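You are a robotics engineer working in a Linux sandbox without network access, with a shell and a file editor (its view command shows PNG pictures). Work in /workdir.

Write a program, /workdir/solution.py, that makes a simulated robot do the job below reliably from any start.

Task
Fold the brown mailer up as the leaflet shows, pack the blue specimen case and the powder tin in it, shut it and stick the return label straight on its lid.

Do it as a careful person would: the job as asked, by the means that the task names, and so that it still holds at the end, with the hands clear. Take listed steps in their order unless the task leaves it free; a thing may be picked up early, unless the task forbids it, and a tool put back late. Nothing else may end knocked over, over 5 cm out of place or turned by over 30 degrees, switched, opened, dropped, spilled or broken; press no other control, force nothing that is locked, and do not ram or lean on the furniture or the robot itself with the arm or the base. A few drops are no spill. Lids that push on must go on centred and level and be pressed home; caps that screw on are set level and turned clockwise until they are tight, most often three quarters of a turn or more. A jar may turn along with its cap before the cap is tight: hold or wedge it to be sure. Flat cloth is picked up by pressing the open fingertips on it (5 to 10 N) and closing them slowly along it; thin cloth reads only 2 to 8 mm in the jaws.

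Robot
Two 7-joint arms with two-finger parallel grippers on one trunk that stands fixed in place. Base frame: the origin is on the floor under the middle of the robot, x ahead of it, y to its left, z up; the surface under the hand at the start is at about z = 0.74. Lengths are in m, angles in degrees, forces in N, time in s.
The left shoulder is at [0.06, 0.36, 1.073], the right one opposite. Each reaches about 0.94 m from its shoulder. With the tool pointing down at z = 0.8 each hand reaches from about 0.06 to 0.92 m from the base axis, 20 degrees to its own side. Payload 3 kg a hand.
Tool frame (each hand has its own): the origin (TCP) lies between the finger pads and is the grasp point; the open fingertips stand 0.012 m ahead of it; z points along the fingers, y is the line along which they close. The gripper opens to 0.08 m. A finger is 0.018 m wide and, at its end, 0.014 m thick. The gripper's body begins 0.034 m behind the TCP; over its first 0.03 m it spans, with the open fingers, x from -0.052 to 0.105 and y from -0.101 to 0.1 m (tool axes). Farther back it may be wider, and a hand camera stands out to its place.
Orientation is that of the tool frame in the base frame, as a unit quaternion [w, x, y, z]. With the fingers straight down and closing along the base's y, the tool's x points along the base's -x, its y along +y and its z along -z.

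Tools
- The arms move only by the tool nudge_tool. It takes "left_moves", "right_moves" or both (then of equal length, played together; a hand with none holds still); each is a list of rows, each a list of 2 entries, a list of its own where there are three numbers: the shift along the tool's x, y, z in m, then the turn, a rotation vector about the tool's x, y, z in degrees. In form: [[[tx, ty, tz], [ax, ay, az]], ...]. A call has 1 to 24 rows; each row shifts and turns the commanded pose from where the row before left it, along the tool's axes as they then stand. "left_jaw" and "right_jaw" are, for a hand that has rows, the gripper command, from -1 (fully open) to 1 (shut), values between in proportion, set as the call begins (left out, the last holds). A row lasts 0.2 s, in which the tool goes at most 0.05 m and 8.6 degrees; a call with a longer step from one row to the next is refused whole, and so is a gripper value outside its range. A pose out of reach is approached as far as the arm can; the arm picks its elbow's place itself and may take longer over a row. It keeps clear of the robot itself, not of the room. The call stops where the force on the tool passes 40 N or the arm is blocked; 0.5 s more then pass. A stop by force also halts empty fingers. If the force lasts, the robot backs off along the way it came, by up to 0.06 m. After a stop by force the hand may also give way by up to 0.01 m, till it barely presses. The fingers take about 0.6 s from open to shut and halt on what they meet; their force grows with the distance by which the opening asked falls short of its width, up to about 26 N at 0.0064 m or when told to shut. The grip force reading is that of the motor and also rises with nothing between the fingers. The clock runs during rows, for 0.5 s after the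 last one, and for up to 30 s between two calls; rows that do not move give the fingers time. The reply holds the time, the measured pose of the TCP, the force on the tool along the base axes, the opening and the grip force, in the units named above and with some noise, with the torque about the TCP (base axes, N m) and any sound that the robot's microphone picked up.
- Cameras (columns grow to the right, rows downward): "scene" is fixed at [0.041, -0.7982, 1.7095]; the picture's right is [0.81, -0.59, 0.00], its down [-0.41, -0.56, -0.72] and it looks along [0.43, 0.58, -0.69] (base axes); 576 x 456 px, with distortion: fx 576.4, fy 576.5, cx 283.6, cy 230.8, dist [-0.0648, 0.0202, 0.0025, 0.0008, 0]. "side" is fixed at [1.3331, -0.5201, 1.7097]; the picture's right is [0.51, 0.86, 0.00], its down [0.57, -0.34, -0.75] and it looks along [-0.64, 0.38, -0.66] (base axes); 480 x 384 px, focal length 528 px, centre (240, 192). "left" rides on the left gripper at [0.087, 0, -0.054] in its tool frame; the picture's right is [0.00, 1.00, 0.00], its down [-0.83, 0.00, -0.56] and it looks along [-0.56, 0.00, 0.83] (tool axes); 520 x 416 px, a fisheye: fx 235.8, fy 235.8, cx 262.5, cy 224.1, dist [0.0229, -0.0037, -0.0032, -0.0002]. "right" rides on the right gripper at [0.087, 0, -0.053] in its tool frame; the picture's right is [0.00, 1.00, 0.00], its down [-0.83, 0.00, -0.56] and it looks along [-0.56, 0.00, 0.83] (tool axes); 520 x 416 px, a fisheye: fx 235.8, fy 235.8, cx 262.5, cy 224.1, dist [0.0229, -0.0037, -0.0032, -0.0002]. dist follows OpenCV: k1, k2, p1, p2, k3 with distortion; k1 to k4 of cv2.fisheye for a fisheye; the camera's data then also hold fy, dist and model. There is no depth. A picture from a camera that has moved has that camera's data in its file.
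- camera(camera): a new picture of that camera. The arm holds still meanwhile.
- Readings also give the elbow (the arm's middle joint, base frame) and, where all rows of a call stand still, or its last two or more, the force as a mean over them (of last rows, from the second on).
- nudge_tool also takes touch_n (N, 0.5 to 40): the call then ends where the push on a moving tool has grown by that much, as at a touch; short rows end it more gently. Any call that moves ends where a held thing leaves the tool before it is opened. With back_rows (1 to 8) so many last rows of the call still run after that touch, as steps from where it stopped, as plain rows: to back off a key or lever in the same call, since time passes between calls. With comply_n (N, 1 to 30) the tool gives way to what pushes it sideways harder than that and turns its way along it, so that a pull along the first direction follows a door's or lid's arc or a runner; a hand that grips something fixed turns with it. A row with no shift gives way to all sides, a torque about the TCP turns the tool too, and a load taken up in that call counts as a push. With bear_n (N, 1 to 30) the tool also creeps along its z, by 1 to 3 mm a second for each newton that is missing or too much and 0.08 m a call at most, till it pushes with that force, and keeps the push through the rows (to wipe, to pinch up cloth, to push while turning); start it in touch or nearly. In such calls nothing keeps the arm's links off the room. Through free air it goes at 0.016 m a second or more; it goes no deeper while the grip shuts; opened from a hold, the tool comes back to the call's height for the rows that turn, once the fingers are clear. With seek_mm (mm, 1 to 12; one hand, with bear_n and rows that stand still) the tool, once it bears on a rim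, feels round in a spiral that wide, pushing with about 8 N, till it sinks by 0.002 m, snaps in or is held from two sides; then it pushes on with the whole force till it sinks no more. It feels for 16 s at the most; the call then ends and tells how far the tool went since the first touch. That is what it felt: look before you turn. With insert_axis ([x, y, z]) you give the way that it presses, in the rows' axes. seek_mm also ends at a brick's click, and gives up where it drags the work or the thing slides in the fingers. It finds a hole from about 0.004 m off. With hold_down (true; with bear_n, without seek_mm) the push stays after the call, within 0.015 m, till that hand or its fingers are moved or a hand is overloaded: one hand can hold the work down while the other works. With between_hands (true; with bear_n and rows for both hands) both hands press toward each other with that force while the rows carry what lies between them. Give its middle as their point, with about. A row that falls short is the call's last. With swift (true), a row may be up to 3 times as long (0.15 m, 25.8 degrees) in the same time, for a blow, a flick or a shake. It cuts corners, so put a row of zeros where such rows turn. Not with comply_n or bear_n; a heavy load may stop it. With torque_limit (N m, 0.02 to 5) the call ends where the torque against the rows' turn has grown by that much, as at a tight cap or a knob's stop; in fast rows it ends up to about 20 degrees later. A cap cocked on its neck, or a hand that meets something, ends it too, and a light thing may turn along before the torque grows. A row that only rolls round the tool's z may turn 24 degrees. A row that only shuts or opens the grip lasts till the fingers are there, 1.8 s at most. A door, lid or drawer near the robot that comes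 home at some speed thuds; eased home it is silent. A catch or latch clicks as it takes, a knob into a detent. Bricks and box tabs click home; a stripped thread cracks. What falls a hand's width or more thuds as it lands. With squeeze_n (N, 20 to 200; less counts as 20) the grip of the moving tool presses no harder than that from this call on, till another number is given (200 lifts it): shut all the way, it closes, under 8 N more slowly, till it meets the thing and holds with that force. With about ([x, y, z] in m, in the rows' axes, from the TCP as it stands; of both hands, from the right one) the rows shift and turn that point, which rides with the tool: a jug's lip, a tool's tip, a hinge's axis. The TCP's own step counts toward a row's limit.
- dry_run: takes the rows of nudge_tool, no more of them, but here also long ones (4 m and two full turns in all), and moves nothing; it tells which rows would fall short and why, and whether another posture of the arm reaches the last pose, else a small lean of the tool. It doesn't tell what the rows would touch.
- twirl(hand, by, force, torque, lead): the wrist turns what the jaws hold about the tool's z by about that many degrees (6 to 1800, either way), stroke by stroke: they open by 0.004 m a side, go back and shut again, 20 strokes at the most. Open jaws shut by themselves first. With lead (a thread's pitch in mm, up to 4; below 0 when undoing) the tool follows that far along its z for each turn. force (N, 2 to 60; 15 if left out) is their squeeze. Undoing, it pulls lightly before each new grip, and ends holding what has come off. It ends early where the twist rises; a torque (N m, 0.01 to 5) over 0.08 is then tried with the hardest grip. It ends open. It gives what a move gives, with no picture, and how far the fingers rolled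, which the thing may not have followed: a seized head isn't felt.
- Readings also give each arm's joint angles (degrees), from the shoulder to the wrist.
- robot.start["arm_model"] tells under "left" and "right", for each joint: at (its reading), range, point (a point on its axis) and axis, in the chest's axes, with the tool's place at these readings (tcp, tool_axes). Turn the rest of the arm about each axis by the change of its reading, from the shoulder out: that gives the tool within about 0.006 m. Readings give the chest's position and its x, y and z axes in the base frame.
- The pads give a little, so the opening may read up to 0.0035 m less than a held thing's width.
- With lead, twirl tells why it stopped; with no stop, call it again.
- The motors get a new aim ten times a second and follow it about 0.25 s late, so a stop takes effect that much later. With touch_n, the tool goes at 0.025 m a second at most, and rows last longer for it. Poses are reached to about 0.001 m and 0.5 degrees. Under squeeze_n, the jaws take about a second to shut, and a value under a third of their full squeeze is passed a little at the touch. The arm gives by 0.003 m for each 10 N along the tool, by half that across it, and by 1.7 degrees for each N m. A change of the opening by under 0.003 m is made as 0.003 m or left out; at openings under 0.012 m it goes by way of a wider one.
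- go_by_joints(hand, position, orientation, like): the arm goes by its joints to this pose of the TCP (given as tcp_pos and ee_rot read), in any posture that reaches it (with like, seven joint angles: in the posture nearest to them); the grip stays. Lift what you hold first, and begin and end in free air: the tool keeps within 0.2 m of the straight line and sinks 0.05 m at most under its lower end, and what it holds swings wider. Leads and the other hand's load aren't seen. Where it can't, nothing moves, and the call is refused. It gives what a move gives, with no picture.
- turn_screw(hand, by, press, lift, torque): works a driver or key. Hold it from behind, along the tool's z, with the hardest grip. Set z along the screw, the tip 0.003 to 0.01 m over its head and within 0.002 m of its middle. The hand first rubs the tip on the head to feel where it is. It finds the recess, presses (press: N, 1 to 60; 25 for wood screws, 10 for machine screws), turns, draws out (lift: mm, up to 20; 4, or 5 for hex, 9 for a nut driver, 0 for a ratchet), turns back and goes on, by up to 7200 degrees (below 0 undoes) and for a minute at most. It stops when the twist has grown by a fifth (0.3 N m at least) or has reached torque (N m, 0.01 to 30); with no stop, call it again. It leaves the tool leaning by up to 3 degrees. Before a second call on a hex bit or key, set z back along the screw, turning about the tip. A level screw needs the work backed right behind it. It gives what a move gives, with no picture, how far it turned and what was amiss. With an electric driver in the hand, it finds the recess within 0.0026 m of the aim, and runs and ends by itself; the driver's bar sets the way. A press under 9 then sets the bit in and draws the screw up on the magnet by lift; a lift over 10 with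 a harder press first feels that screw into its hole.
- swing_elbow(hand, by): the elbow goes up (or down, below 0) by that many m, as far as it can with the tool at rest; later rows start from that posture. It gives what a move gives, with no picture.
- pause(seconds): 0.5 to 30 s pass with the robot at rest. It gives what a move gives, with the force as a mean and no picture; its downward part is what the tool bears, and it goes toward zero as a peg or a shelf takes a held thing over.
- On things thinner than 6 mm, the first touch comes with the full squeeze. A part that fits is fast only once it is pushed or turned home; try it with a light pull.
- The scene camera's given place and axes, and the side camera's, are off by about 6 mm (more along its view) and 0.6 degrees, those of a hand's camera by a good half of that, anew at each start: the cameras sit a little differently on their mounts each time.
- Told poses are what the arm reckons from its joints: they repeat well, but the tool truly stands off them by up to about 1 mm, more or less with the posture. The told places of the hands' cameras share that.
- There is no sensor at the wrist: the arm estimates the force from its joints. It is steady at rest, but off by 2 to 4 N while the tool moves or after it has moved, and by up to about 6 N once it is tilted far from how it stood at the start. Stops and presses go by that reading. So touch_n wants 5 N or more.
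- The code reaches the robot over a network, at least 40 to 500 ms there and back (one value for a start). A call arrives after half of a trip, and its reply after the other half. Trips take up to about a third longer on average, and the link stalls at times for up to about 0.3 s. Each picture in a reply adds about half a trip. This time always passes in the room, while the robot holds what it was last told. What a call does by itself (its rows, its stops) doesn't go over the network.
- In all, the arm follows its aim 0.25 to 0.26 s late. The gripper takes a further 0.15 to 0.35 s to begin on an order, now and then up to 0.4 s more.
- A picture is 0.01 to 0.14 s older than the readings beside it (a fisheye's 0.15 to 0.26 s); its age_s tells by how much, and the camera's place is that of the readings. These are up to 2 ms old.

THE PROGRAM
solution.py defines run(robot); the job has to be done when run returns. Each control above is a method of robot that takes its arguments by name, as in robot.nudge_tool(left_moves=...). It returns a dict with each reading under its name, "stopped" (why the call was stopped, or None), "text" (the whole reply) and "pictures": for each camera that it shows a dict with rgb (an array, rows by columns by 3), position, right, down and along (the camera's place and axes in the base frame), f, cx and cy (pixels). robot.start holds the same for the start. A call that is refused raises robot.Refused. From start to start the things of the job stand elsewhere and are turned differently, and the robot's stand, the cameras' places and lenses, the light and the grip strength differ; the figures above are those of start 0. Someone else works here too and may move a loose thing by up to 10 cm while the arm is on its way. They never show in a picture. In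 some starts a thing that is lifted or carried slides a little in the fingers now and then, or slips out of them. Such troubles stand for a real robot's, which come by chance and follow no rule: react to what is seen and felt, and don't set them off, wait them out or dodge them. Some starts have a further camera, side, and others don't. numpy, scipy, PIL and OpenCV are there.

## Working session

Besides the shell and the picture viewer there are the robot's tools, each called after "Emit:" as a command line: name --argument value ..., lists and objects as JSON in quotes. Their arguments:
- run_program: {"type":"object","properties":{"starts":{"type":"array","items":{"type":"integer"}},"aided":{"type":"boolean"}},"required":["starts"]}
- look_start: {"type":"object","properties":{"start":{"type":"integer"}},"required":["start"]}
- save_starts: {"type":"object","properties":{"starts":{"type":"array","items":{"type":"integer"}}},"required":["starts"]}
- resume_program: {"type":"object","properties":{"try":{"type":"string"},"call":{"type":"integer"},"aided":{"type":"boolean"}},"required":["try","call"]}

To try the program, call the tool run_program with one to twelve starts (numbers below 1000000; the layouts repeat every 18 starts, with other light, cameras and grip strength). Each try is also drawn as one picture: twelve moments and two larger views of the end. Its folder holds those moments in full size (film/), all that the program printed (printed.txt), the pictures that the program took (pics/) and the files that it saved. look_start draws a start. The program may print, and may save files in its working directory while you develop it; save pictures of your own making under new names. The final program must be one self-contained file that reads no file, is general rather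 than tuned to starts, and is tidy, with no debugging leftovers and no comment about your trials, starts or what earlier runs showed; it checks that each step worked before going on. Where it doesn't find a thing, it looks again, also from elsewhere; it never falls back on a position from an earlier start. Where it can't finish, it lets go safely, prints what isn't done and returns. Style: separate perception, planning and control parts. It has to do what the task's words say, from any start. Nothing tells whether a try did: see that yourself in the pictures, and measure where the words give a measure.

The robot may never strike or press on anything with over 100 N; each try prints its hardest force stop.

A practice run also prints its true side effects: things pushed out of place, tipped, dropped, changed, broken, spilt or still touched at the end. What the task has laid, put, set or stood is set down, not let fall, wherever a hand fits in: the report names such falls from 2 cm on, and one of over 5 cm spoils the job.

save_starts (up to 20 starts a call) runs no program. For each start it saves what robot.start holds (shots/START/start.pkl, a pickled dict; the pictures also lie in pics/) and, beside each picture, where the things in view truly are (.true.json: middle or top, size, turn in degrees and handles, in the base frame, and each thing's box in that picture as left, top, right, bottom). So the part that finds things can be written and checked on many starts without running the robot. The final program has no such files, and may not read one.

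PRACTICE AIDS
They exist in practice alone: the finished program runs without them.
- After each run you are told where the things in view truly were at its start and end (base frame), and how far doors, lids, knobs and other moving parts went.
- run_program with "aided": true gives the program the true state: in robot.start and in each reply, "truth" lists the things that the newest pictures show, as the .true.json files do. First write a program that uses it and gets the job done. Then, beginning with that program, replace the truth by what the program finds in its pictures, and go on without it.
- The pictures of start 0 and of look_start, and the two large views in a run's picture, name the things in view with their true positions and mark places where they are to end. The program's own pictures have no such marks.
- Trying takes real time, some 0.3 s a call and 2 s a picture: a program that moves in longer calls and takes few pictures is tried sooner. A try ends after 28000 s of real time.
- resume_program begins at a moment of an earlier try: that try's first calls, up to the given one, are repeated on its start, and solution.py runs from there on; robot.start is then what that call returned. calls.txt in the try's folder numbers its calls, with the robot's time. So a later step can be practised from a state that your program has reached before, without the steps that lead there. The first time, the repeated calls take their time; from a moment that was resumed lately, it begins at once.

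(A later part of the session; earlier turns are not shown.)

```bash
cd /workdir; cat dev/p_see.py; cat dev/aid.py; cat b.sh lg.sh lt.sh dev/lt.py
```

```text
# Perception

class View:
    """A hand camera's picture. `mount` is how far the camera sits off its told place and axes."""

    def __init__(self, picture, hand_pose, side, mount):
        self.picture, self.side, self.mount = picture, side, mount
        self.told = np.array(picture['position']), np.array([picture[key] for key in ('right', 'down', 'along')])
        self.colour = np.log(cv2.GaussianBlur(picture['rgb'].astype(np.float32), (0, 0), 0.8) + 10)
        rays = self.pixel_rays()
        self.clear = self.clear_of_hand(rays, *hand_pose)
        self.outside = self.card_distance(rays)

    def camera(self, mount=None):
        mount = self.mount if mount is None else mount
        place, axes = self.told
        return place + mount[:3] @ axes / 1000, cv2.Rodrigues(np.radians(mount[3:]))[0] @ axes

    def bent(self, angle):
        return angle * (1 + sum(k * angle ** (2 * n + 2) for n, k in enumerate(self.picture['dist'])))

    def project(self, points, mount=None):
        place, axes = self.camera(mount)
        x, y, z = np.moveaxis((points - place) @ axes.T, -1, 0)
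        radius = np.hypot(x, y) + 1e-9
        scale = self.bent(np.arctan2(radius, z)) / radius
        lens = self.picture
        return np.stack([lens['cx'] + lens['f'] * x * scale, lens['cy'] + lens['fy'] * y * scale], axis=-1)

    def pixel_rays(self):
        lens = self.picture
        rows, columns = np.indices(lens['rgb'].shape[:2])
        x, y = (columns - lens['cx']) / lens['f'], (rows - lens['cy']) / lens['fy']
        radius = np.hypot(x, y) + 1e-9
        angles = np.linspace(0, 1.3, 100)
        angle = np.interp(radius, self.bent(angles), angles)
        return np.dstack([x * np.sin(angle) / radius, y * np.sin(angle) / radius, np.cos(angle)]) @ self.told[1]

    def clear_of_hand(self, rays, tcp, tool):
        """The pixels inside the lens's circle that the open hand does not cover."""
        eye, along = (self.told[0] - tcp) @ tool * 1000, rays @ tool
        _, y, z = np.moveaxis(eye + along * ((12 - eye[0]) / np.minimum(along[..., :1], -1e-6)), -1, 0)
        covered = (z < -27) | ((z < 19) & (abs(y) > 24) & (abs(y) < 90))
        return ~covered & (rays @ self.told[1][2] > cos(61))

    def card_distance(self, rays):
        """For each pixel, how many pixels it lies outside the brown card; below 0 inside."""
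        red, green, blue = np.moveaxis(self.colour, -1, 0)
        brown = red - green - 0.15 * (green - blue)
        eye = self.told[0]
        x, y, _ = np.moveaxis(eye + rays * (TABLE - eye[2]) / np.minimum(rays[..., 2:], -1e-6), -1, 0)
        table = self.clear & (x > 0.38) & (x < 0.8) & (abs(y) < 0.6)
        table &= green > np.percentile(green[table], 80) - 0.4
        brown -= np.percentile(brown[table], 25)
        card = cv2.resize(brown, None, fx=2, fy=2, interpolation=cv2.INTER_LINEAR) > 0.052
        card = cv2.morphologyEx(card.astype(np.uint8), cv2.MORPH_CLOSE, np.ones((3, 3), np.uint8))
        card = cv2.morphologyEx(card, cv2.MORPH_OPEN, cv2.getStructuringElement(cv2.MORPH_ELLIPSE, (9, 9)))
        outside, inside = (cv2.distanceTransform(mask, cv2.DIST_L2, 5) for mask in (1 - card, card))
        return cv2.resize((outside - inside + card - 0.5) / 2, None, fx=0.5, fy=0.5, interpolation=cv2.INTER_AREA)

    def sees(self, points):
        columns, rows = np.moveaxis(self.project(points), -1, 0)
        return ndimage.map_coordinates(self.clear, [rows, columns], order=0)

    def off_card(self, points, mount=None):
        columns, rows = np.moveaxis(self.project(points, mount), -1, 0)
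        return ndimage.map_coordinates(self.outside, [rows, columns], order=1, mode='nearest')

    def colours(self, points):
        return cv2.remap(self.colour, self.project(points).astype(np.float32), None, cv2.INTER_LINEAR)


def grid(frame, u_range, v_range, step):
    """Points over a frame's plane, as a picture whose rows run along u and columns along v."""
    u, v = np.meshgrid(np.arange(*u_range, step), np.arange(*v_range, step), indexing='ij')
    return frame.points(np.dstack([u, v, 0 * u]))


def best_match(field, templates):
    """(score, row, column, key) of the template's middle where it suits the field best."""
    results = []
    for key, template in templates.items():
        rows, columns = (size // 2 for size in template.shape[:2])
        padded = cv2.copyMakeBorder(field.astype(np.float32), rows, rows, columns, columns, cv2.BORDER_CONSTANT)
        _, score, _, (column, row) = cv2.minMaxLoc(cv2.matchTemplate(padded, template.astype(np.float32), cv2.TM_CCORR))
        results.append((score, row, column, key))
    return max(results)


def search_blank(views):
    """The rough state of the flat blank, wherever it lies within reach."""
    step, reach = 5, 60
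    u_range, v_range = (250, 830), (-500, 560)
    points = grid(Frame(0, 0, z=2), u_range, v_range, step)
    field = np.clip(sum(np.where(view.sees(points), -np.sign(view.off_card(points)), 0) for view in views), -1, 1)
    templates = {}
    for yaw in range(-90, 91, 3):
        shape = np.zeros((2 * reach + 1, 2 * reach + 1), np.uint8)
        for corners in mailer_corners({'x': 0, 'y': 0, 'yaw': yaw}):
            cv2.fillConvexPoly(shape, np.int32(np.round(corners[::2, 1::-1] * 1000 / step + reach)), 1)
        templates[yaw] = (2.0 * shape - cv2.dilate(shape, np.ones((11, 11), np.uint8))) / shape.sum()
    _, row, column, yaw = best_match(field, templates)
    return {'x': u_range[0] + step * row, 'y': v_range[0] + step * column, 'yaw': yaw}


def silhouette(view, corners):
    """Points on the visible outline of the panels, as weights on all their corners."""
    eye = view.camera()[0]
    everything = np.vstack(corners)
    ahead = everything.mean(axis=0) - eye
    axes = Rotation.align_vectors([(0, 0, 1)], [ahead])[0].as_matrix()
    seen = (everything - eye) @ axes.T
    flat = seen[:, :2] / np.maximum(seen[:, 2:], 0.01)
    hulls, weights, probes, first = [], [], [], 0
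    for panel in corners:
        ring = first + cv2.convexHull(flat[first:first + len(panel)].astype(np.float32), returnPoints=False)[:, 0]
        first += len(panel)
        along = flat[np.roll(ring, -1)] - flat[ring]
        outward = along[:, ::-1] * (1, -1) / (np.linalg.norm(along, axis=1, keepdims=True) + 1e-12)
        hulls.append((outward, np.sum(outward * flat[ring], axis=1)))
        for a, b, normal in zip(ring, np.roll(ring, -1), outward):
            count = round(np.linalg.norm(flat[a] - flat[b]) / 0.022)
            for t in (np.arange(count) + 0.5) / max(count, 1):
                weight = np.zeros(len(everything))
                weight[[a, b]] = 1 - t, t
                point = weight @ seen
                weights.append(weight)
                probes.append([point[:2] / point[2] + normal * out for out in (0.002, 0.016)])
    weights, probes = np.array(weights), np.array(probes)
    hidden = np.any([np.all(probes @ outward.T < offset, axis=-1) for outward, offset in hulls], axis=(0, 2))
    return weights[~hidden & view.sees(weights @ everything)]


def search_mailer(view, state, count=3):
    """The states, shifted and turned from this one, whose outline lies best on the card's edge."""
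    shifts = grid(ROOM, (-120, 121), (-120, 121), 8).reshape(-1, 1, 3) - ROOM.origin
    results = []
    for yaw in state['yaw'] + np.arange(-36, 37, 4):
        corners = mailer_corners({**state, 'yaw': yaw})
        points = silhouette(view, corners) @ np.vstack(corners) + shifts
        costs = np.where(view.sees(points), np.minimum(abs(view.off_card(points)), 12), 8).mean(axis=1)
        dx, dy, _ = shifts[costs.argmin(), 0] * 1000
        results.append((costs.min(), state['x'] + dx, state['y'] + dy, yaw))
    return [{**state, 'x': x, 'y': y, 'yaw': yaw} for _, x, y, yaw in sorted(results)[:count]]


def fit_mailer(views, guess, spread, calibrate=False):
    """Fits the mailer's outline to the card in the views.

    `spread` names what may change, with the size of its doubt. With `calibrate` the cameras' mounts are fitted too.
    Gives the state and the share of the outline that lies on an edge of the card.
    """
    names = list(spread)
    sides = sorted({view.side for view in views}) if calibrate else []
    prior = np.array([guess.get(name, 0) for name in names] + [0] * 6 * len(sides) + [0], float)
    doubt = np.array([spread[name] for name in names] + [3, 3, 6, 0.4, 0.4, 0.4] * len(sides) + [0.3], float)

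    def unpacked(values):
        return {**guess, **dict(zip(names, values))}, dict(zip(sides, values[len(names):-1].reshape(-1, 6)))

    def misses(values, outlines):
        state, mounts = unpacked(values)
        corners = np.vstack(mailer_corners(state))
        return np.concatenate([view.off_card(outline @ corners, mounts.get(view.side))
                               for view, outline in zip(views, outlines)]) - values[-1]

    values = prior.copy()
    for scale in (10, 6, 3, 2, 1, 0.7):
        corners = mailer_corners(unpacked(values)[0])
        outlines = [silhouette(view, corners) for view in views]
        for _ in range(3):
            miss = misses(values, outlines)
            slopes = np.column_stack([(misses(values + nudge, outlines) - miss) / 0.05 for nudge in np.diag(doubt * 0.05)])
            weighted = slopes.T * 0.3 / (scale ** 2 + miss ** 2)
            values -= doubt * np.linalg.solve(weighted @ slopes + np.eye(len(values)), weighted @ miss + (values - prior) / doubt)
    return *unpacked(values), np.mean(abs(misses(values, outlines)) < 1.5)


def find_mailer(views, guess):
    """The state of the mailer and how well it agrees with the views; it may have been moved since the guess."""
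    spread = {**{name: 10 for name in PANELS if guess.get(name)}, 'x': 15, 'y': 15, 'yaw': 6}
    fits = [fit_mailer(views, guess, spread)]
    if fits[0][2] < 0.75:
        fits += [fit_mailer(views, state, spread) for state in search_mailer(views[-1], guess)]
    state, _, agreement = max(fits, key=lambda fit: fit[2])
    return state, agreement


def find_table_edge(views):
    """A frame on the table's near edge, with u pointing onto the table; None if the edge is not in view."""
    marks = []
    for view in views:
        points = grid(ROOM, (220, 480), (-500, 500), 2)
        light = cv2.blur(view.colours(points)[..., 0], (5, 1))
        steps = np.where(view.sees(points[2:]) & view.sees(points[:-2]), light[2:] - light[:-2], 0)
        marks += [ROOM.local(points[row + 1, column])[:2] for column, row in enumerate(steps.argmax(axis=0))
                  if steps[row, column] > 0.12]
    x, y = np.reshape(marks, (-1, 2)).T
    lines = [(abs(x - slope * y - offset) < 3) for slope in np.arange(-0.2, 0.2, 0.01) for offset in range(220, 480, 2)]
    on_line = max(lines, key=np.count_nonzero)
    if np.count_nonzero(on_line) < 100:
        return None
    slope, offset = np.polyfit(y[on_line], x[on_line], 1)
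    return Frame(offset, 0, -math.degrees(math.atan(slope)))


def edge_directions(view, points):
    """How each edge runs in the picture at these points, as a doubled angle, so that light and shade don't matter."""
    colours = view.colours(points)
    green = colours[..., 1:2]
    colours = cv2.GaussianBlur(np.dstack([green, 1.5 * (colours[..., 2:] - green)]), (0, 0), 0.8)
    rise = np.gradient(colours, axis=0) + 1j * np.gradient(colours, axis=1)
    doubled = np.sum(rise ** 2, axis=2) / (np.sum(abs(rise) ** 2, axis=2) + 0.012 ** 2) * view.sees(points)
    return np.dstack([doubled.real, doubled.imag])


def outline_template(outline, yaw, step):
    corners = np.array(outline) @ turn('z', yaw)[:2, :2].T / step
    reach = int(abs(corners).max()) + 3
    template = np.zeros((2 * reach + 1, 2 * reach + 1), complex)
    count = 0
    for a, b in zip(corners, np.roll(corners, -1, axis=0)):
        along = complex(*(b - a))
        for place in np.linspace(a, b, round(3 * abs(along)), endpoint=False) + reach:
            (row, column), (down, right) = place.astype(int), place % 1
            template[row:row + 2, column:column + 2] -= np.outer((1 - down, down), (1 - right, right)) * (along / abs(along)) ** 2
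            count += 1
    return np.dstack([template.real, template.imag]) / count


def find_outline(views, outline, plane, u_range, v_range, yaws, step=1.0):
    """(score, u, v, yaw) of a flat outline in the plane of a frame; the score is 1 if all of it shows clearly."""
    margin = np.linalg.norm(outline, axis=1).max() + 4
    u_range, v_range = ((low - margin, high + margin) for low, high in (u_range, v_range))
    points = grid(plane, u_range, v_range, step)
    templates = {yaw: outline_template(outline, yaw, step) for yaw in yaws}
    score, row, column, yaw = max(best_match(edge_directions(view, points), templates) for view in views)
    return score, u_range[0] + step * row, v_range[0] + step * column, yaw


def find_thing(views, name, around, reach):
    """The frame of the case, the tin or the label within `reach` (along x, y) of a place; None if it doesn't show."""
    outline, height, yaws = THINGS[name]
    plane = Frame(*around, z=height)
    score, u, v, yaw = find_outline(views, outline, plane, *[(-r, r) for r in reach], yaws, 2)
    fine = np.arange(-3, 4) + yaw if len(yaws) > 1 else yaws
    _, u, v, yaw = find_outline(views, outline, plane, (u - 4, u + 4), (v - 4, v + 4), fine)
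    return Frame(around[0] + u, around[1] + v, yaw) if score > 0.6 else None


import pickle as _pk, time as _time, builtins as _b
_LOCAL=[False]
def print(*a):
    if _LOCAL[0]: _b.print(*a)
    else:
        with open('log.txt','a') as f: _b.print(*a,file=f)
def _names(T):
    return {t['name'].replace('brown mailer ','').replace('lid wing','wing').replace('tuck flap','flap'):t for t in T}
def _tstate(T):
    T=_names(T); S={k:t['now'] for k,t in T.items() if 'now' in t}
    m=T.get('brown mailer'); l=T.get('left outer wall'); r=T.get('right outer wall')
    if m: S.update(x=m['centre'][0]*1e3,y=m['centre'][1]*1e3,yaw=m['yaw']+90,tilt=m['tilt'])
    if l and r:
        d=np.array(l['pivot'])-r['pivot']; c=(np.array(l['pivot'])+r['pivot'])*500; S.update(yaw=np.degrees(np.arctan2(-d[0],d[1])),x=(c[0]*2+S.get('x',c[0]))/3,y=(c[1]*2+S.get('y',c[1]))/3)
    return S,T
_short=lambda k:''.join(w[0] for w in k.split())
def _mark(self,tag,**kw):
    r=self.rig.robot
    if type(r).__name__=='Sim':
        r.report(tag)
        for k in VIEWS: r.shot(tag,**{**k,**kw})
    else:
        L=self.rig.last; S,T=_tstate(L.get('truth',[]))
        print('%-8s t%.0f c%d'%(tag,L['clock'],_N[0]),'%.0f %.0f %.1f'%tuple(S.get(k,0) for k in ('x','y','yaw')),'tilt',S.get('tilt'),' '.join('%s=%.0f'%(_short(k),a) for k,a in S.items() if k in PANELS and abs(a)>2.5),'F',*[np.round(h.force).astype(int) for h in (self.left,self.right)],'w %.1f %.1f'%(self.left.width,self.right.width),'z %.1f %.1f'%tuple(ROOM.local(h.tip)[2] for h in (self.left,self.right)),*['%s %s %s %s'%(k[-5:],np.round(self.box.local(T[k]['centre'])),T[k]['yaw'],T[k]['tilt']) for k in ('return label','blue specimen case','powder tin') if k in T and abs(self.box.local(T[k]['centre'])[1])<130])
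        if tag in JT: print('    J',*[np.round(L[h+'_joint angles']).astype(int) for h in ('left','right')])
JT=('grip','hold','trouble')
_K=[0]; _N=[0]
def _seen(self,tag,views,guess,q):
    S,T=_tstate(self.rig.last.get('truth',[])); _K[0]+=1
    if type(self.rig.robot).__name__!='Sim':
        _pk.dump(dict(tag=tag,views=[(v.picture,v.pose,v.side,v.mount.copy()) for v in views],guess=guess,state=dict(self.state),truth=S,things=T,site=self.site and (self.site.x,self.site.y)),open('look%02d.pkl'%_K[0],'wb'))
    if guess is not None:
        print(' SEEN %d %s q=%.2f'%(_K[0],tag,q),'err %.1f %.1f %.1f'%tuple(self.state[k]-S.get(k,self.state[k]) for k in ('x','y','yaw')),' '.join('%s=%.0f/%.0f'%(_short(k),a,S.get(k,-99)) for k,a in self.state.items() if k in PANELS))
        if tag=='survey': print('  mounts',[np.round(h.mount,1).tolist() for h in (self.left,self.right)])
    elif tag in self.things and self.things[tag]:
        t=[t for k,t in T.items() if k.endswith(tag)]; f=self.things[tag]
        if t: print(' SEEN %d %s err %.1f %.1f yaw %.0f/%.0f'%(_K[0],tag,f.x-t[0]['centre'][0]*1e3,f.y-t[0]['centre'][1]*1e3,f.yaw,t[0]['yaw']))
VIEWS=[]
Job.mark=_mark; Job.seen=_seen
_vi=View.__init__
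def _vi2(self,picture,pose,*a): _vi(self,picture,pose,*a); self.pose=pose
View.__init__=_vi2
_call=Rig.call
def _call2(self,tool,**k):
    _N[0]+=1; q0=[self.last.get(h+'_joint angles') for h in ('left','right')]; r=_call(self,tool,**k)
    if not _LOCAL[0] and tool!='camera':
        with open('moves.pkl','ab') as f: _pk.dump(dict(n=_N[0],tool=tool,k=k,q0=q0,r={a:b for a,b in r.items() if a not in ('pictures','truth')}),f)
    for l in r['text'].split('\n'):
        if l.strip() and not l.startswith(('left_','right_','left joints','right joints','taken','clock','chest','stopped','picture','Picture')): print('   *',tool[:5],l[:170])
    if r['stopped'] and 'as much as' not in r['stopped']: print('   STOP',r['stopped'][:170])
    return r
Rig.call=_call2
ALL="survey;take_front_wall;back_wall;front_wall;hold_front(-1);ears(1);tuck(1);let_go(-1);hold_front(1);ears(-1);tuck(-1);locate(-1);lift_side(-1,8);let_go(1);hold_front(-1,0,35,50,2);brace;let_go(-1);roll_side(-1);unbrace;hold_front(-1,35,60,53,2);lift_side(1,0);roll_side(1);let_go(-1);pack('case',29);pack('tin',-29);locate(1);hold_side(1);wing(-1);leave(1);flap;wing(1);leave(1);locate(1);hold_side(1);leave(-1);shut;leave(1);locate(1);park(1);take_label;stick_label;rub_label".split(';')
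def _steps(txt):
    out=[]
    for s in txt.split(';'):
        if re.fullmatch(r'\d*:\d*',s): a,b=s.split(':'); out+=list(enumerate(ALL))[int(a or 0):int(b or 99)]
        else: out.append((-1,s))
    return out
def _dump(j):
    f=lambda a:a and (round(a.x,1),round(a.y,1),round(float(a.yaw),1))
    return repr(dict(state={k:round(float(v),1) for k,v in j.state.items()},things={k:f(v) for k,v in j.things.items()},site=f(j.site),edge=f(getattr(j,"edge",None)),mounts=[np.round(h.mount,2).tolist() for h in (j.left,j.right)],loaded=[h.loaded for h in (j.left,j.right)],n=_N[0])).replace('np.float64','').replace('np.int64','')
def _undump(j,D):
    j.state=D['state']; j.things={k:Frame(*v) for k,v in D['things'].items()}; j.site=Frame(*D['site']); j.edge=Frame(*D['edge']); _N[0]=D['n']
    for h,m,l in zip((j.left,j.right),D['mounts'],D['loaded']): h.mount[:]=m; h.loaded=l
#!/bin/bash
# b.sh 'a:b;step' [RUN STEP] : aided build; with RUN STEP the job state after that step of that run is restored (prints the call to resume from)
cd /workdir
D=None
if [ -n "$2" ]; then D=$(grep "^$3 " runs/$2*/states.txt | tail -1 | cut -d' ' -f2-); echo "$D" | grep -o "'n': [0-9]*"; fi
(cat dev/p_geo.py dev/p_see.py dev/p_ctl.py dev/p_job.py dev/aid.py dev/exp.py; cat <<EOT


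def run(robot):
    j=Job(robot); D=$D
    if D: _undump(j,D)
    try:
        for i,s in _steps("""$1"""):
            print('==',i,s)
            if '=' in s and '(' not in s.split('=')[0]: exec(s)
            else: eval('j.'+s+('' if '(' in s else '()'))
            open('states.txt','a').write('%d %s\n'%(i,_dump(j)))
    except Exception as e:
        import traceback; print(traceback.format_exc()[-700:] if not isinstance(e,Trouble) else '')
        j.mark('trouble'); print('TROUBLE',e,j.rig.last['left_joint angles'],j.rig.last['right_joint angles']); _b.print('TROUBLE',i,s,str(e)[:100])
EOT
) > solution.py
#!/bin/bash
# lg.sh RUN START FROMSTEP TOSTEP
awk -v a=$3 -v b=$4 '/^== /{on=($2>=a && $2<=b)} on' /workdir/runs/$1_start$2/log.txt | grep -v "stops so far\|mounts\|^$" | sed -e 's/tilt //' -e 's/ (the readings are.*//' -e 's/  */ /g' -e 's/hand out of reach, approached as far as the arm can//' | cut -c1-${5:-170}
#!/bin/bash
cd /workdir; python3 dev/lt.py "$@" 2>&1 | cut -c1-210
"""local test: python3 dev/lt.py LAYOUT FROM|- 'a:b;step' [views] [k=v ...]   (state saved under each step's index)"""
import sys,time,traceback,pickle; sys.path.insert(0,'dev')
from sim import Sim
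from c2 import truth
for n in ('p_geo','p_see','p_ctl','p_job','aid','exp'): exec(compile(open('dev/%s.py'%n).read(),n,'exec'))
_LOCAL[0]=True; n=int(sys.argv[1]); T=truth(n); E=[370,420,370,370,420,370,420,420,370,420,370,470,370,370,370,370,370,370][n]; m=T['brown mailer']; L=T['return label']; a=L['yaw']+90; c=T['blue specimen case']
kw=dict(x=m['centre'][0],y=m['centre'][1],yaw=m['yaw']+90,edge=(E-3)/1e3,feeder=(L['centre'][0]+.043*cos(a),L['centre'][1]+.043*sin(a),a),case=(*c['centre'][:2],c['yaw']),tin=T['powder tin']['centre'][:2]); kw.update({a.split('=')[0]:eval(a.split('=')[1]) for a in sys.argv[5:]})
r=Sim(**kw); tag='L%d'%n+''.join(sys.argv[5:])
if len(sys.argv)>4: VIEWS[:]=[dict(az=v[0],el=v[1],size=v[2] if len(v)>2 else .5) for v in eval(sys.argv[4])]
if sys.argv[2]!='-': b,D=pickle.load(open('st/'+tag+'_'+sys.argv[2],'rb')); r.restore(b)
j=Job(r)
if sys.argv[2]!='-':
    _undump(j,eval(D))
    for h in r.h: H=j.rig.hand[1 if h=='left' else -1]; H.aim=(r.h[h]['p'].copy(),r.h[h]['R'].copy())
try:
    for i,s in _steps(sys.argv[3]):
        print('==',i,s); r.step=i; eval('j.'+s+('' if '(' in s else '()')); pickle.dump((r.state(),_dump(j)),open('st/%s_%d'%(tag,i),'wb'))
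except Trouble as e: print('TROUBLE',e); j.mark('trouble')
if r.frames: r.film()
pickle.dump((r.traj,(j.site.x,j.site.y)),open('st/traj_'+tag,'wb'))
```

```bash
cd /workdir; ls runs | tail -12; ./lg.sh 047 2 12 17 150; echo ------; ./lg.sh 047 1 3 6 150
```

```text
046_start4
046_start6
047_start1
047_start11
047_start12
047_start15
047_start2
047_start3
047_start5
047_start6
047_start8
047_start9
== 12 lift_side(-1,8)
under t296 c147 455 59 0.3 23 lfe=83 fw=91 riw=5 lbe=84 rwt=6 row=9 bw=61 rfe=85 F [ 2 1 -1] [ 2 -3 -2] w 2.9 79.9 z 80.4 38.4
68 t300 c149 453 59 0.6 0 lfe=83 fw=81 riw=5 rwt=6 rfe=85 lbe=84 row=64 bw=61 F [2 2 7] [ 0 -2 0] w 2.9 79.9 z 42.4 92.4
low t302 c150 453 60 0.7 0 lfe=83 fw=81 rfe=85 row=65 lbe=84 rbe=87 bw=61 F [1 4 8] [ 2 -2 0] w 2.9 79.9 z 42.4 39.7
up t306 c152 453 60 0.7 0 lfe=83 rfe=89 fw=81 row=90 lbe=84 rbe=89 bw=61 F [2 4 8] [ 2 -3 0] w 2.9 79.9 z 42.4 45.6
back t310 c153 452 59 0.0 0 lfe=83 fw=81 lbe=84 bw=61 rfe=85 F [1 3 8] [ 1 -2 1] w 2.9 79.9 z 42.4 179.8
== 13 let_go(1)
== 14 hold_front(-1,0,35,50,2)
 SEEN 9 locate q=0.91 err 0.4 0.5 -0.0 fw=74/-99 bw=63/-99 l=-2/-0 lfe=88/-99 lbe=88/84 rfe=85/85 rbe=86/87 row=45/46 rwt=1/1 riw=4/1
holding t327 c163 454 57 -0.3 0 fw=88 rfe=85 row=45 rbe=87 lfe=83 bw=63 lbe=84 F [ 1 0 -2] [-1 -3 8] w 40.0 2.5 z 181.2 37.3
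== 15 brace
 SEEN 10 locate q=0.81 err -0.4 0.9 -0.1 fw=83/88 bw=64/63 l=-1/-0 lfe=89/83 lbe=87/84 rfe=85/85 rbe=90/87 row=42/45 rwt=0/1 riw=3/1
near t340 c170 454 57 -0.0 0 fw=88 lbe=84 rfe=85 lfe=83 row=45 rbe=87 bw=64 F [ 3 1 -1] [0 1 6] w 44.8 2.5 z 76.9 37.3
touch t342 c171 454 57 -0.0 0 fw=88 lbe=84 rfe=85 lfe=83 row=45 bw=62 rbe=87 F [3 0 1] [0 1 1] w 44.8 2.5 z 73.6 37.4
drag t347 c172 454 57 0.3 0 fw=86 lbe=84 lfe=82 rfe=85 row=45 rbe=87 bw=86 F [12 -1 15] [-3 -2 0] w 43.7 2.3 z 70.6 37.5
press t349 c173 454 57 0.3 0 fw=87 lbe=84 lfe=82 rfe=85 row=45 rbe=87 bw=86 F [ 9 1 22] [-2 -2 0] w 43.6 2.3 z 70.2 37.4
== 16 let_go(-1)
== 17 roll_side(-1)
half t360 c178 454 57 0.3 0 rwt=10 lbe=84 lfe=82 riw=8 row=90 rfe=90 rbe=90 F [ 5 1 26] [ 1 -4 0] w 44.1 55.3 z 70.4 66.7
over t362 c179 454 57 0.3 0 rwt=50 riw=12 row=90 rfe=90 lbe=85 lfe=82 rbe=90 F [ 5 0 27] [ 2 -3 1] w 44.3 55.4 z 70.4 68.4
22 t367 c183 454 57 0.3 0 riw=62 row=90 rfe=89 rwt=97 rbe=90 lbe=85 lfe=82 fw=85 F [ 6 1 26] [1 2 0] w 43.9 27.9 z 70.4 23.9
pinch t369 c184 454 58 0.3 0 riw=111 row=90 rfe=90 rwt=69 rbe=90 lbe=86 lfe=84 fw=85 F [ 5 2 27] [-1 1 0] w 44.3 9.2 z 70.5 26.5
bear t371 c185 454 58 0.3 0 riw=111 row=90 rfe=90 rwt=69 rbe=90 lbe=86 lfe=84 fw=85 F [ 6 2 26] [-8 -7 30] w 44.3 9.2 z 70.5 25.6
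palm t377 c187 454 58 0.6 0 row=89 riw=96 rfe=89 rwt=76 rbe=89 lbe=86 lfe=84 fw=85 F [ 6 1 26] [-7 -4 31] w 44.3 20.2 z 70.5 21.3
again t380 c189 454 58 0.6 0 row=89 riw=78 rfe=89 rwt=87 rbe=89 lbe=87 lfe=84 fw=85 F [ 5 1 26] [ 2 0 18] w 44.1 30.8 z 70.5 20.1
pinch t382 c190 453 56 -0.3 0 row=90 riw=110 rfe=90 rwt=70 rbe=90 lbe=86 lfe=83 fw=85 F [ 5 1 26] [ 3 -1 6] w 44.3 9.2 z 70.4 22.1
bear t384 c191 453 56 -0.3 0 row=90 riw=110 rfe=90 rwt=70 rbe=90 lbe=85 lfe=83 fw=85 F [ 6 0 24] [-3 -7 29] w 44.3 9.2 z 70.4 22.1
palm t389 c193 453 57 -0.0 0 riw=109 row=90 rfe=90 rwt=70 rbe=90 lbe=85 lfe=83 fw=85 F [ 6 0 24] [-8 -7 30] w 44.3 20.2 z 70.4 21.7
again t392 c195 453 57 -0.0 0 row=89 riw=76 rfe=89 rwt=89 rbe=89 lbe=85 lfe=83 fw=85 F [ 5 1 24] [-5 1 18] w 44.3 30.4 z 70.4 20.0
pinch t394 c196 453 56 -0.0 0 riw=97 row=89 rfe=89 rwt=75 rbe=89 lbe=84 lfe=82 fw=85 F [ 4 0 25] [-3 5 3] w 44.3 15.8 z 70.4 21.4
again t398 c198 453 57 -0.0 0 row=89 riw=92 rfe=89 rwt=74 rbe=89 lbe=86 lfe=84 fw=85 F [ 4 0 25] [-2 1 3] w 44.3 30.1 z 70.3 22.0
pinch t399 c199 452 57 -0.3 1 row=90 riw=112 rfe=90 rwt=68 rbe=90 lbe=86 lfe=84 fw=85 F [ 4 3 26] [ 1 -2 -3] w 44.1 9.2 z 70.3 25.7
bear t402 c200 452 57 -0.3 0 row=90 riw=111 rfe=90 rwt=69 rbe=90 lbe=86 lfe=84 fw=85 F [ 6 1 24] [ -8 -11 28] w 44.3 9.2 z 70.3 22.5
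palm t406 c202 452 57 -0.3 0 riw=108 row=90 rfe=91 rwt=70 rbe=91 lbe=86 lfe=84 fw=85 F [ 6 1 24] [ -6 -11 30] w 44.3 20.2 z 70.3 21.5
again t409 c204 452 57 -0.3 0 row=89 riw=75 rfe=89 rwt=90 rbe=89 lbe=86 lfe=84 fw=85 F [ 5 1 26] [ 5 3 20] w 44.3 30.4 z 70.4 20.0
pinch t411 c205 451 56 -0.6 0 riw=98 row=89 rfe=89 rwt=74 rbe=89 lbe=84 lfe=83 fw=86 F [ 5 0 25] [6 7 4] w 44.3 15.7 z 70.3 21.4
again t415 c207 451 56 -0.6 0 row=89 riw=86 rfe=89 rwt=80 rbe=89 lbe=85 lfe=85 fw=86 F [ 5 1 25] [2 0 6] w 44.3 30.1 z 70.4 21.2
trouble t415 c207 451 56 -0.6 0 row=89 riw=86 rfe=89 rwt=80 rbe=89 lbe=85 lfe=85 fw=86 F [ 5 1 25] [2 0 6] w 44.3 30.1 z 70.4 21.2
 J [-10 37 10 137 87 81 8] [ 62 29 -17 133 24 22 23]
TROUBLE the right wall did not lock [-9.5, 36.7, 10.1, 136.7, 87.1, 81.2, 7.7] [61.7, 28.6, -17.4, 133.1, 24.4, 22.0, 23.0]
------
== 3 front_wall
 SEEN 5 locate q=0.92 err -0.9 0.3 -0.2 fw=34/31 bw=64/66 l=0/-99
hold t133 c81 468 -55 -0.0 0 fw=33 bw=66 F [-4 2 17] [2 2 2] w 60.1 3.0 z 3.0 19.7
 J [ -4 31 26 138 -44 19 -30] [ 23 26 25 153 -128 62 78]
88 t135 c82 469 -56 -0.0 0 fw=86 bw=66 F [-3 0 17] [-1 1 2] w 60.1 3.0 z 3.0 31.5
behind t143 c85 469 -56 -0.0 0 fw=42 bw=66 F [-2 0 17] [2 1 1] w 60.1 0.0 z 2.8 22.8
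143 t152 c88 491 -54 5.8 0 fw=110 bw=66 F [ 2 -2 14] [-4 1 3] w 59.7 0.0 z 2.9 33.1
free t160 c91 489 -54 6.0 0 F [ 0 -1 -1] [1 1 1] w 60.1 0.0 z 178.4 180.6
== 4 hold_front(-1)
 SEEN 6 locate q=0.91 err -0.2 0.1 0.0 fw=58/-99 bw=66/-99 l=-1/0
holding t173 c99 509 -54 8.0 0 fw=68 bw=65 F [ 0 -1 -1] [ 0 2 18] w 60.1 8.6 z 178.6 47.5
== 5 ears(1)
150 t186 c103 511 -55 6.8 0 lfe=150 fw=68 bw=65 F [1 0 0] [ 1 2 16] w 79.9 8.3 z 48.3 47.6
110 t193 c105 513 -58 4.9 0 lfe=102 fw=68 bw=68 F [ 0 2 -1] [ 2 2 16] w 79.9 8.3 z 15.9 47.5
ears t195 c106 513 -58 5.2 0 fw=68 lfe=85 bw=68 F [ 0 0 -1] [ 2 1 16] w 79.9 8.3 z 86.0 47.5
== 6 tuck(1)
by t201 c109 513 -58 5.2 0 fw=68 lfe=85 F [-2 -1 0] [ 2 2 16] w 79.9 8.3 z 62.0 47.5
top t207 c111 513 -58 4.9 0 lfe=85 fw=68 bw=68 F [-1 1 -1] [ 2 1 17] w 79.9 8.3 z 24.4 47.5
tucked t209 c112 512 -58 5.2 0 fw=68 lfe=81 F [0 0 0] [ 2 0 16] w 79.9 8.3 z 99.8 47.5
```

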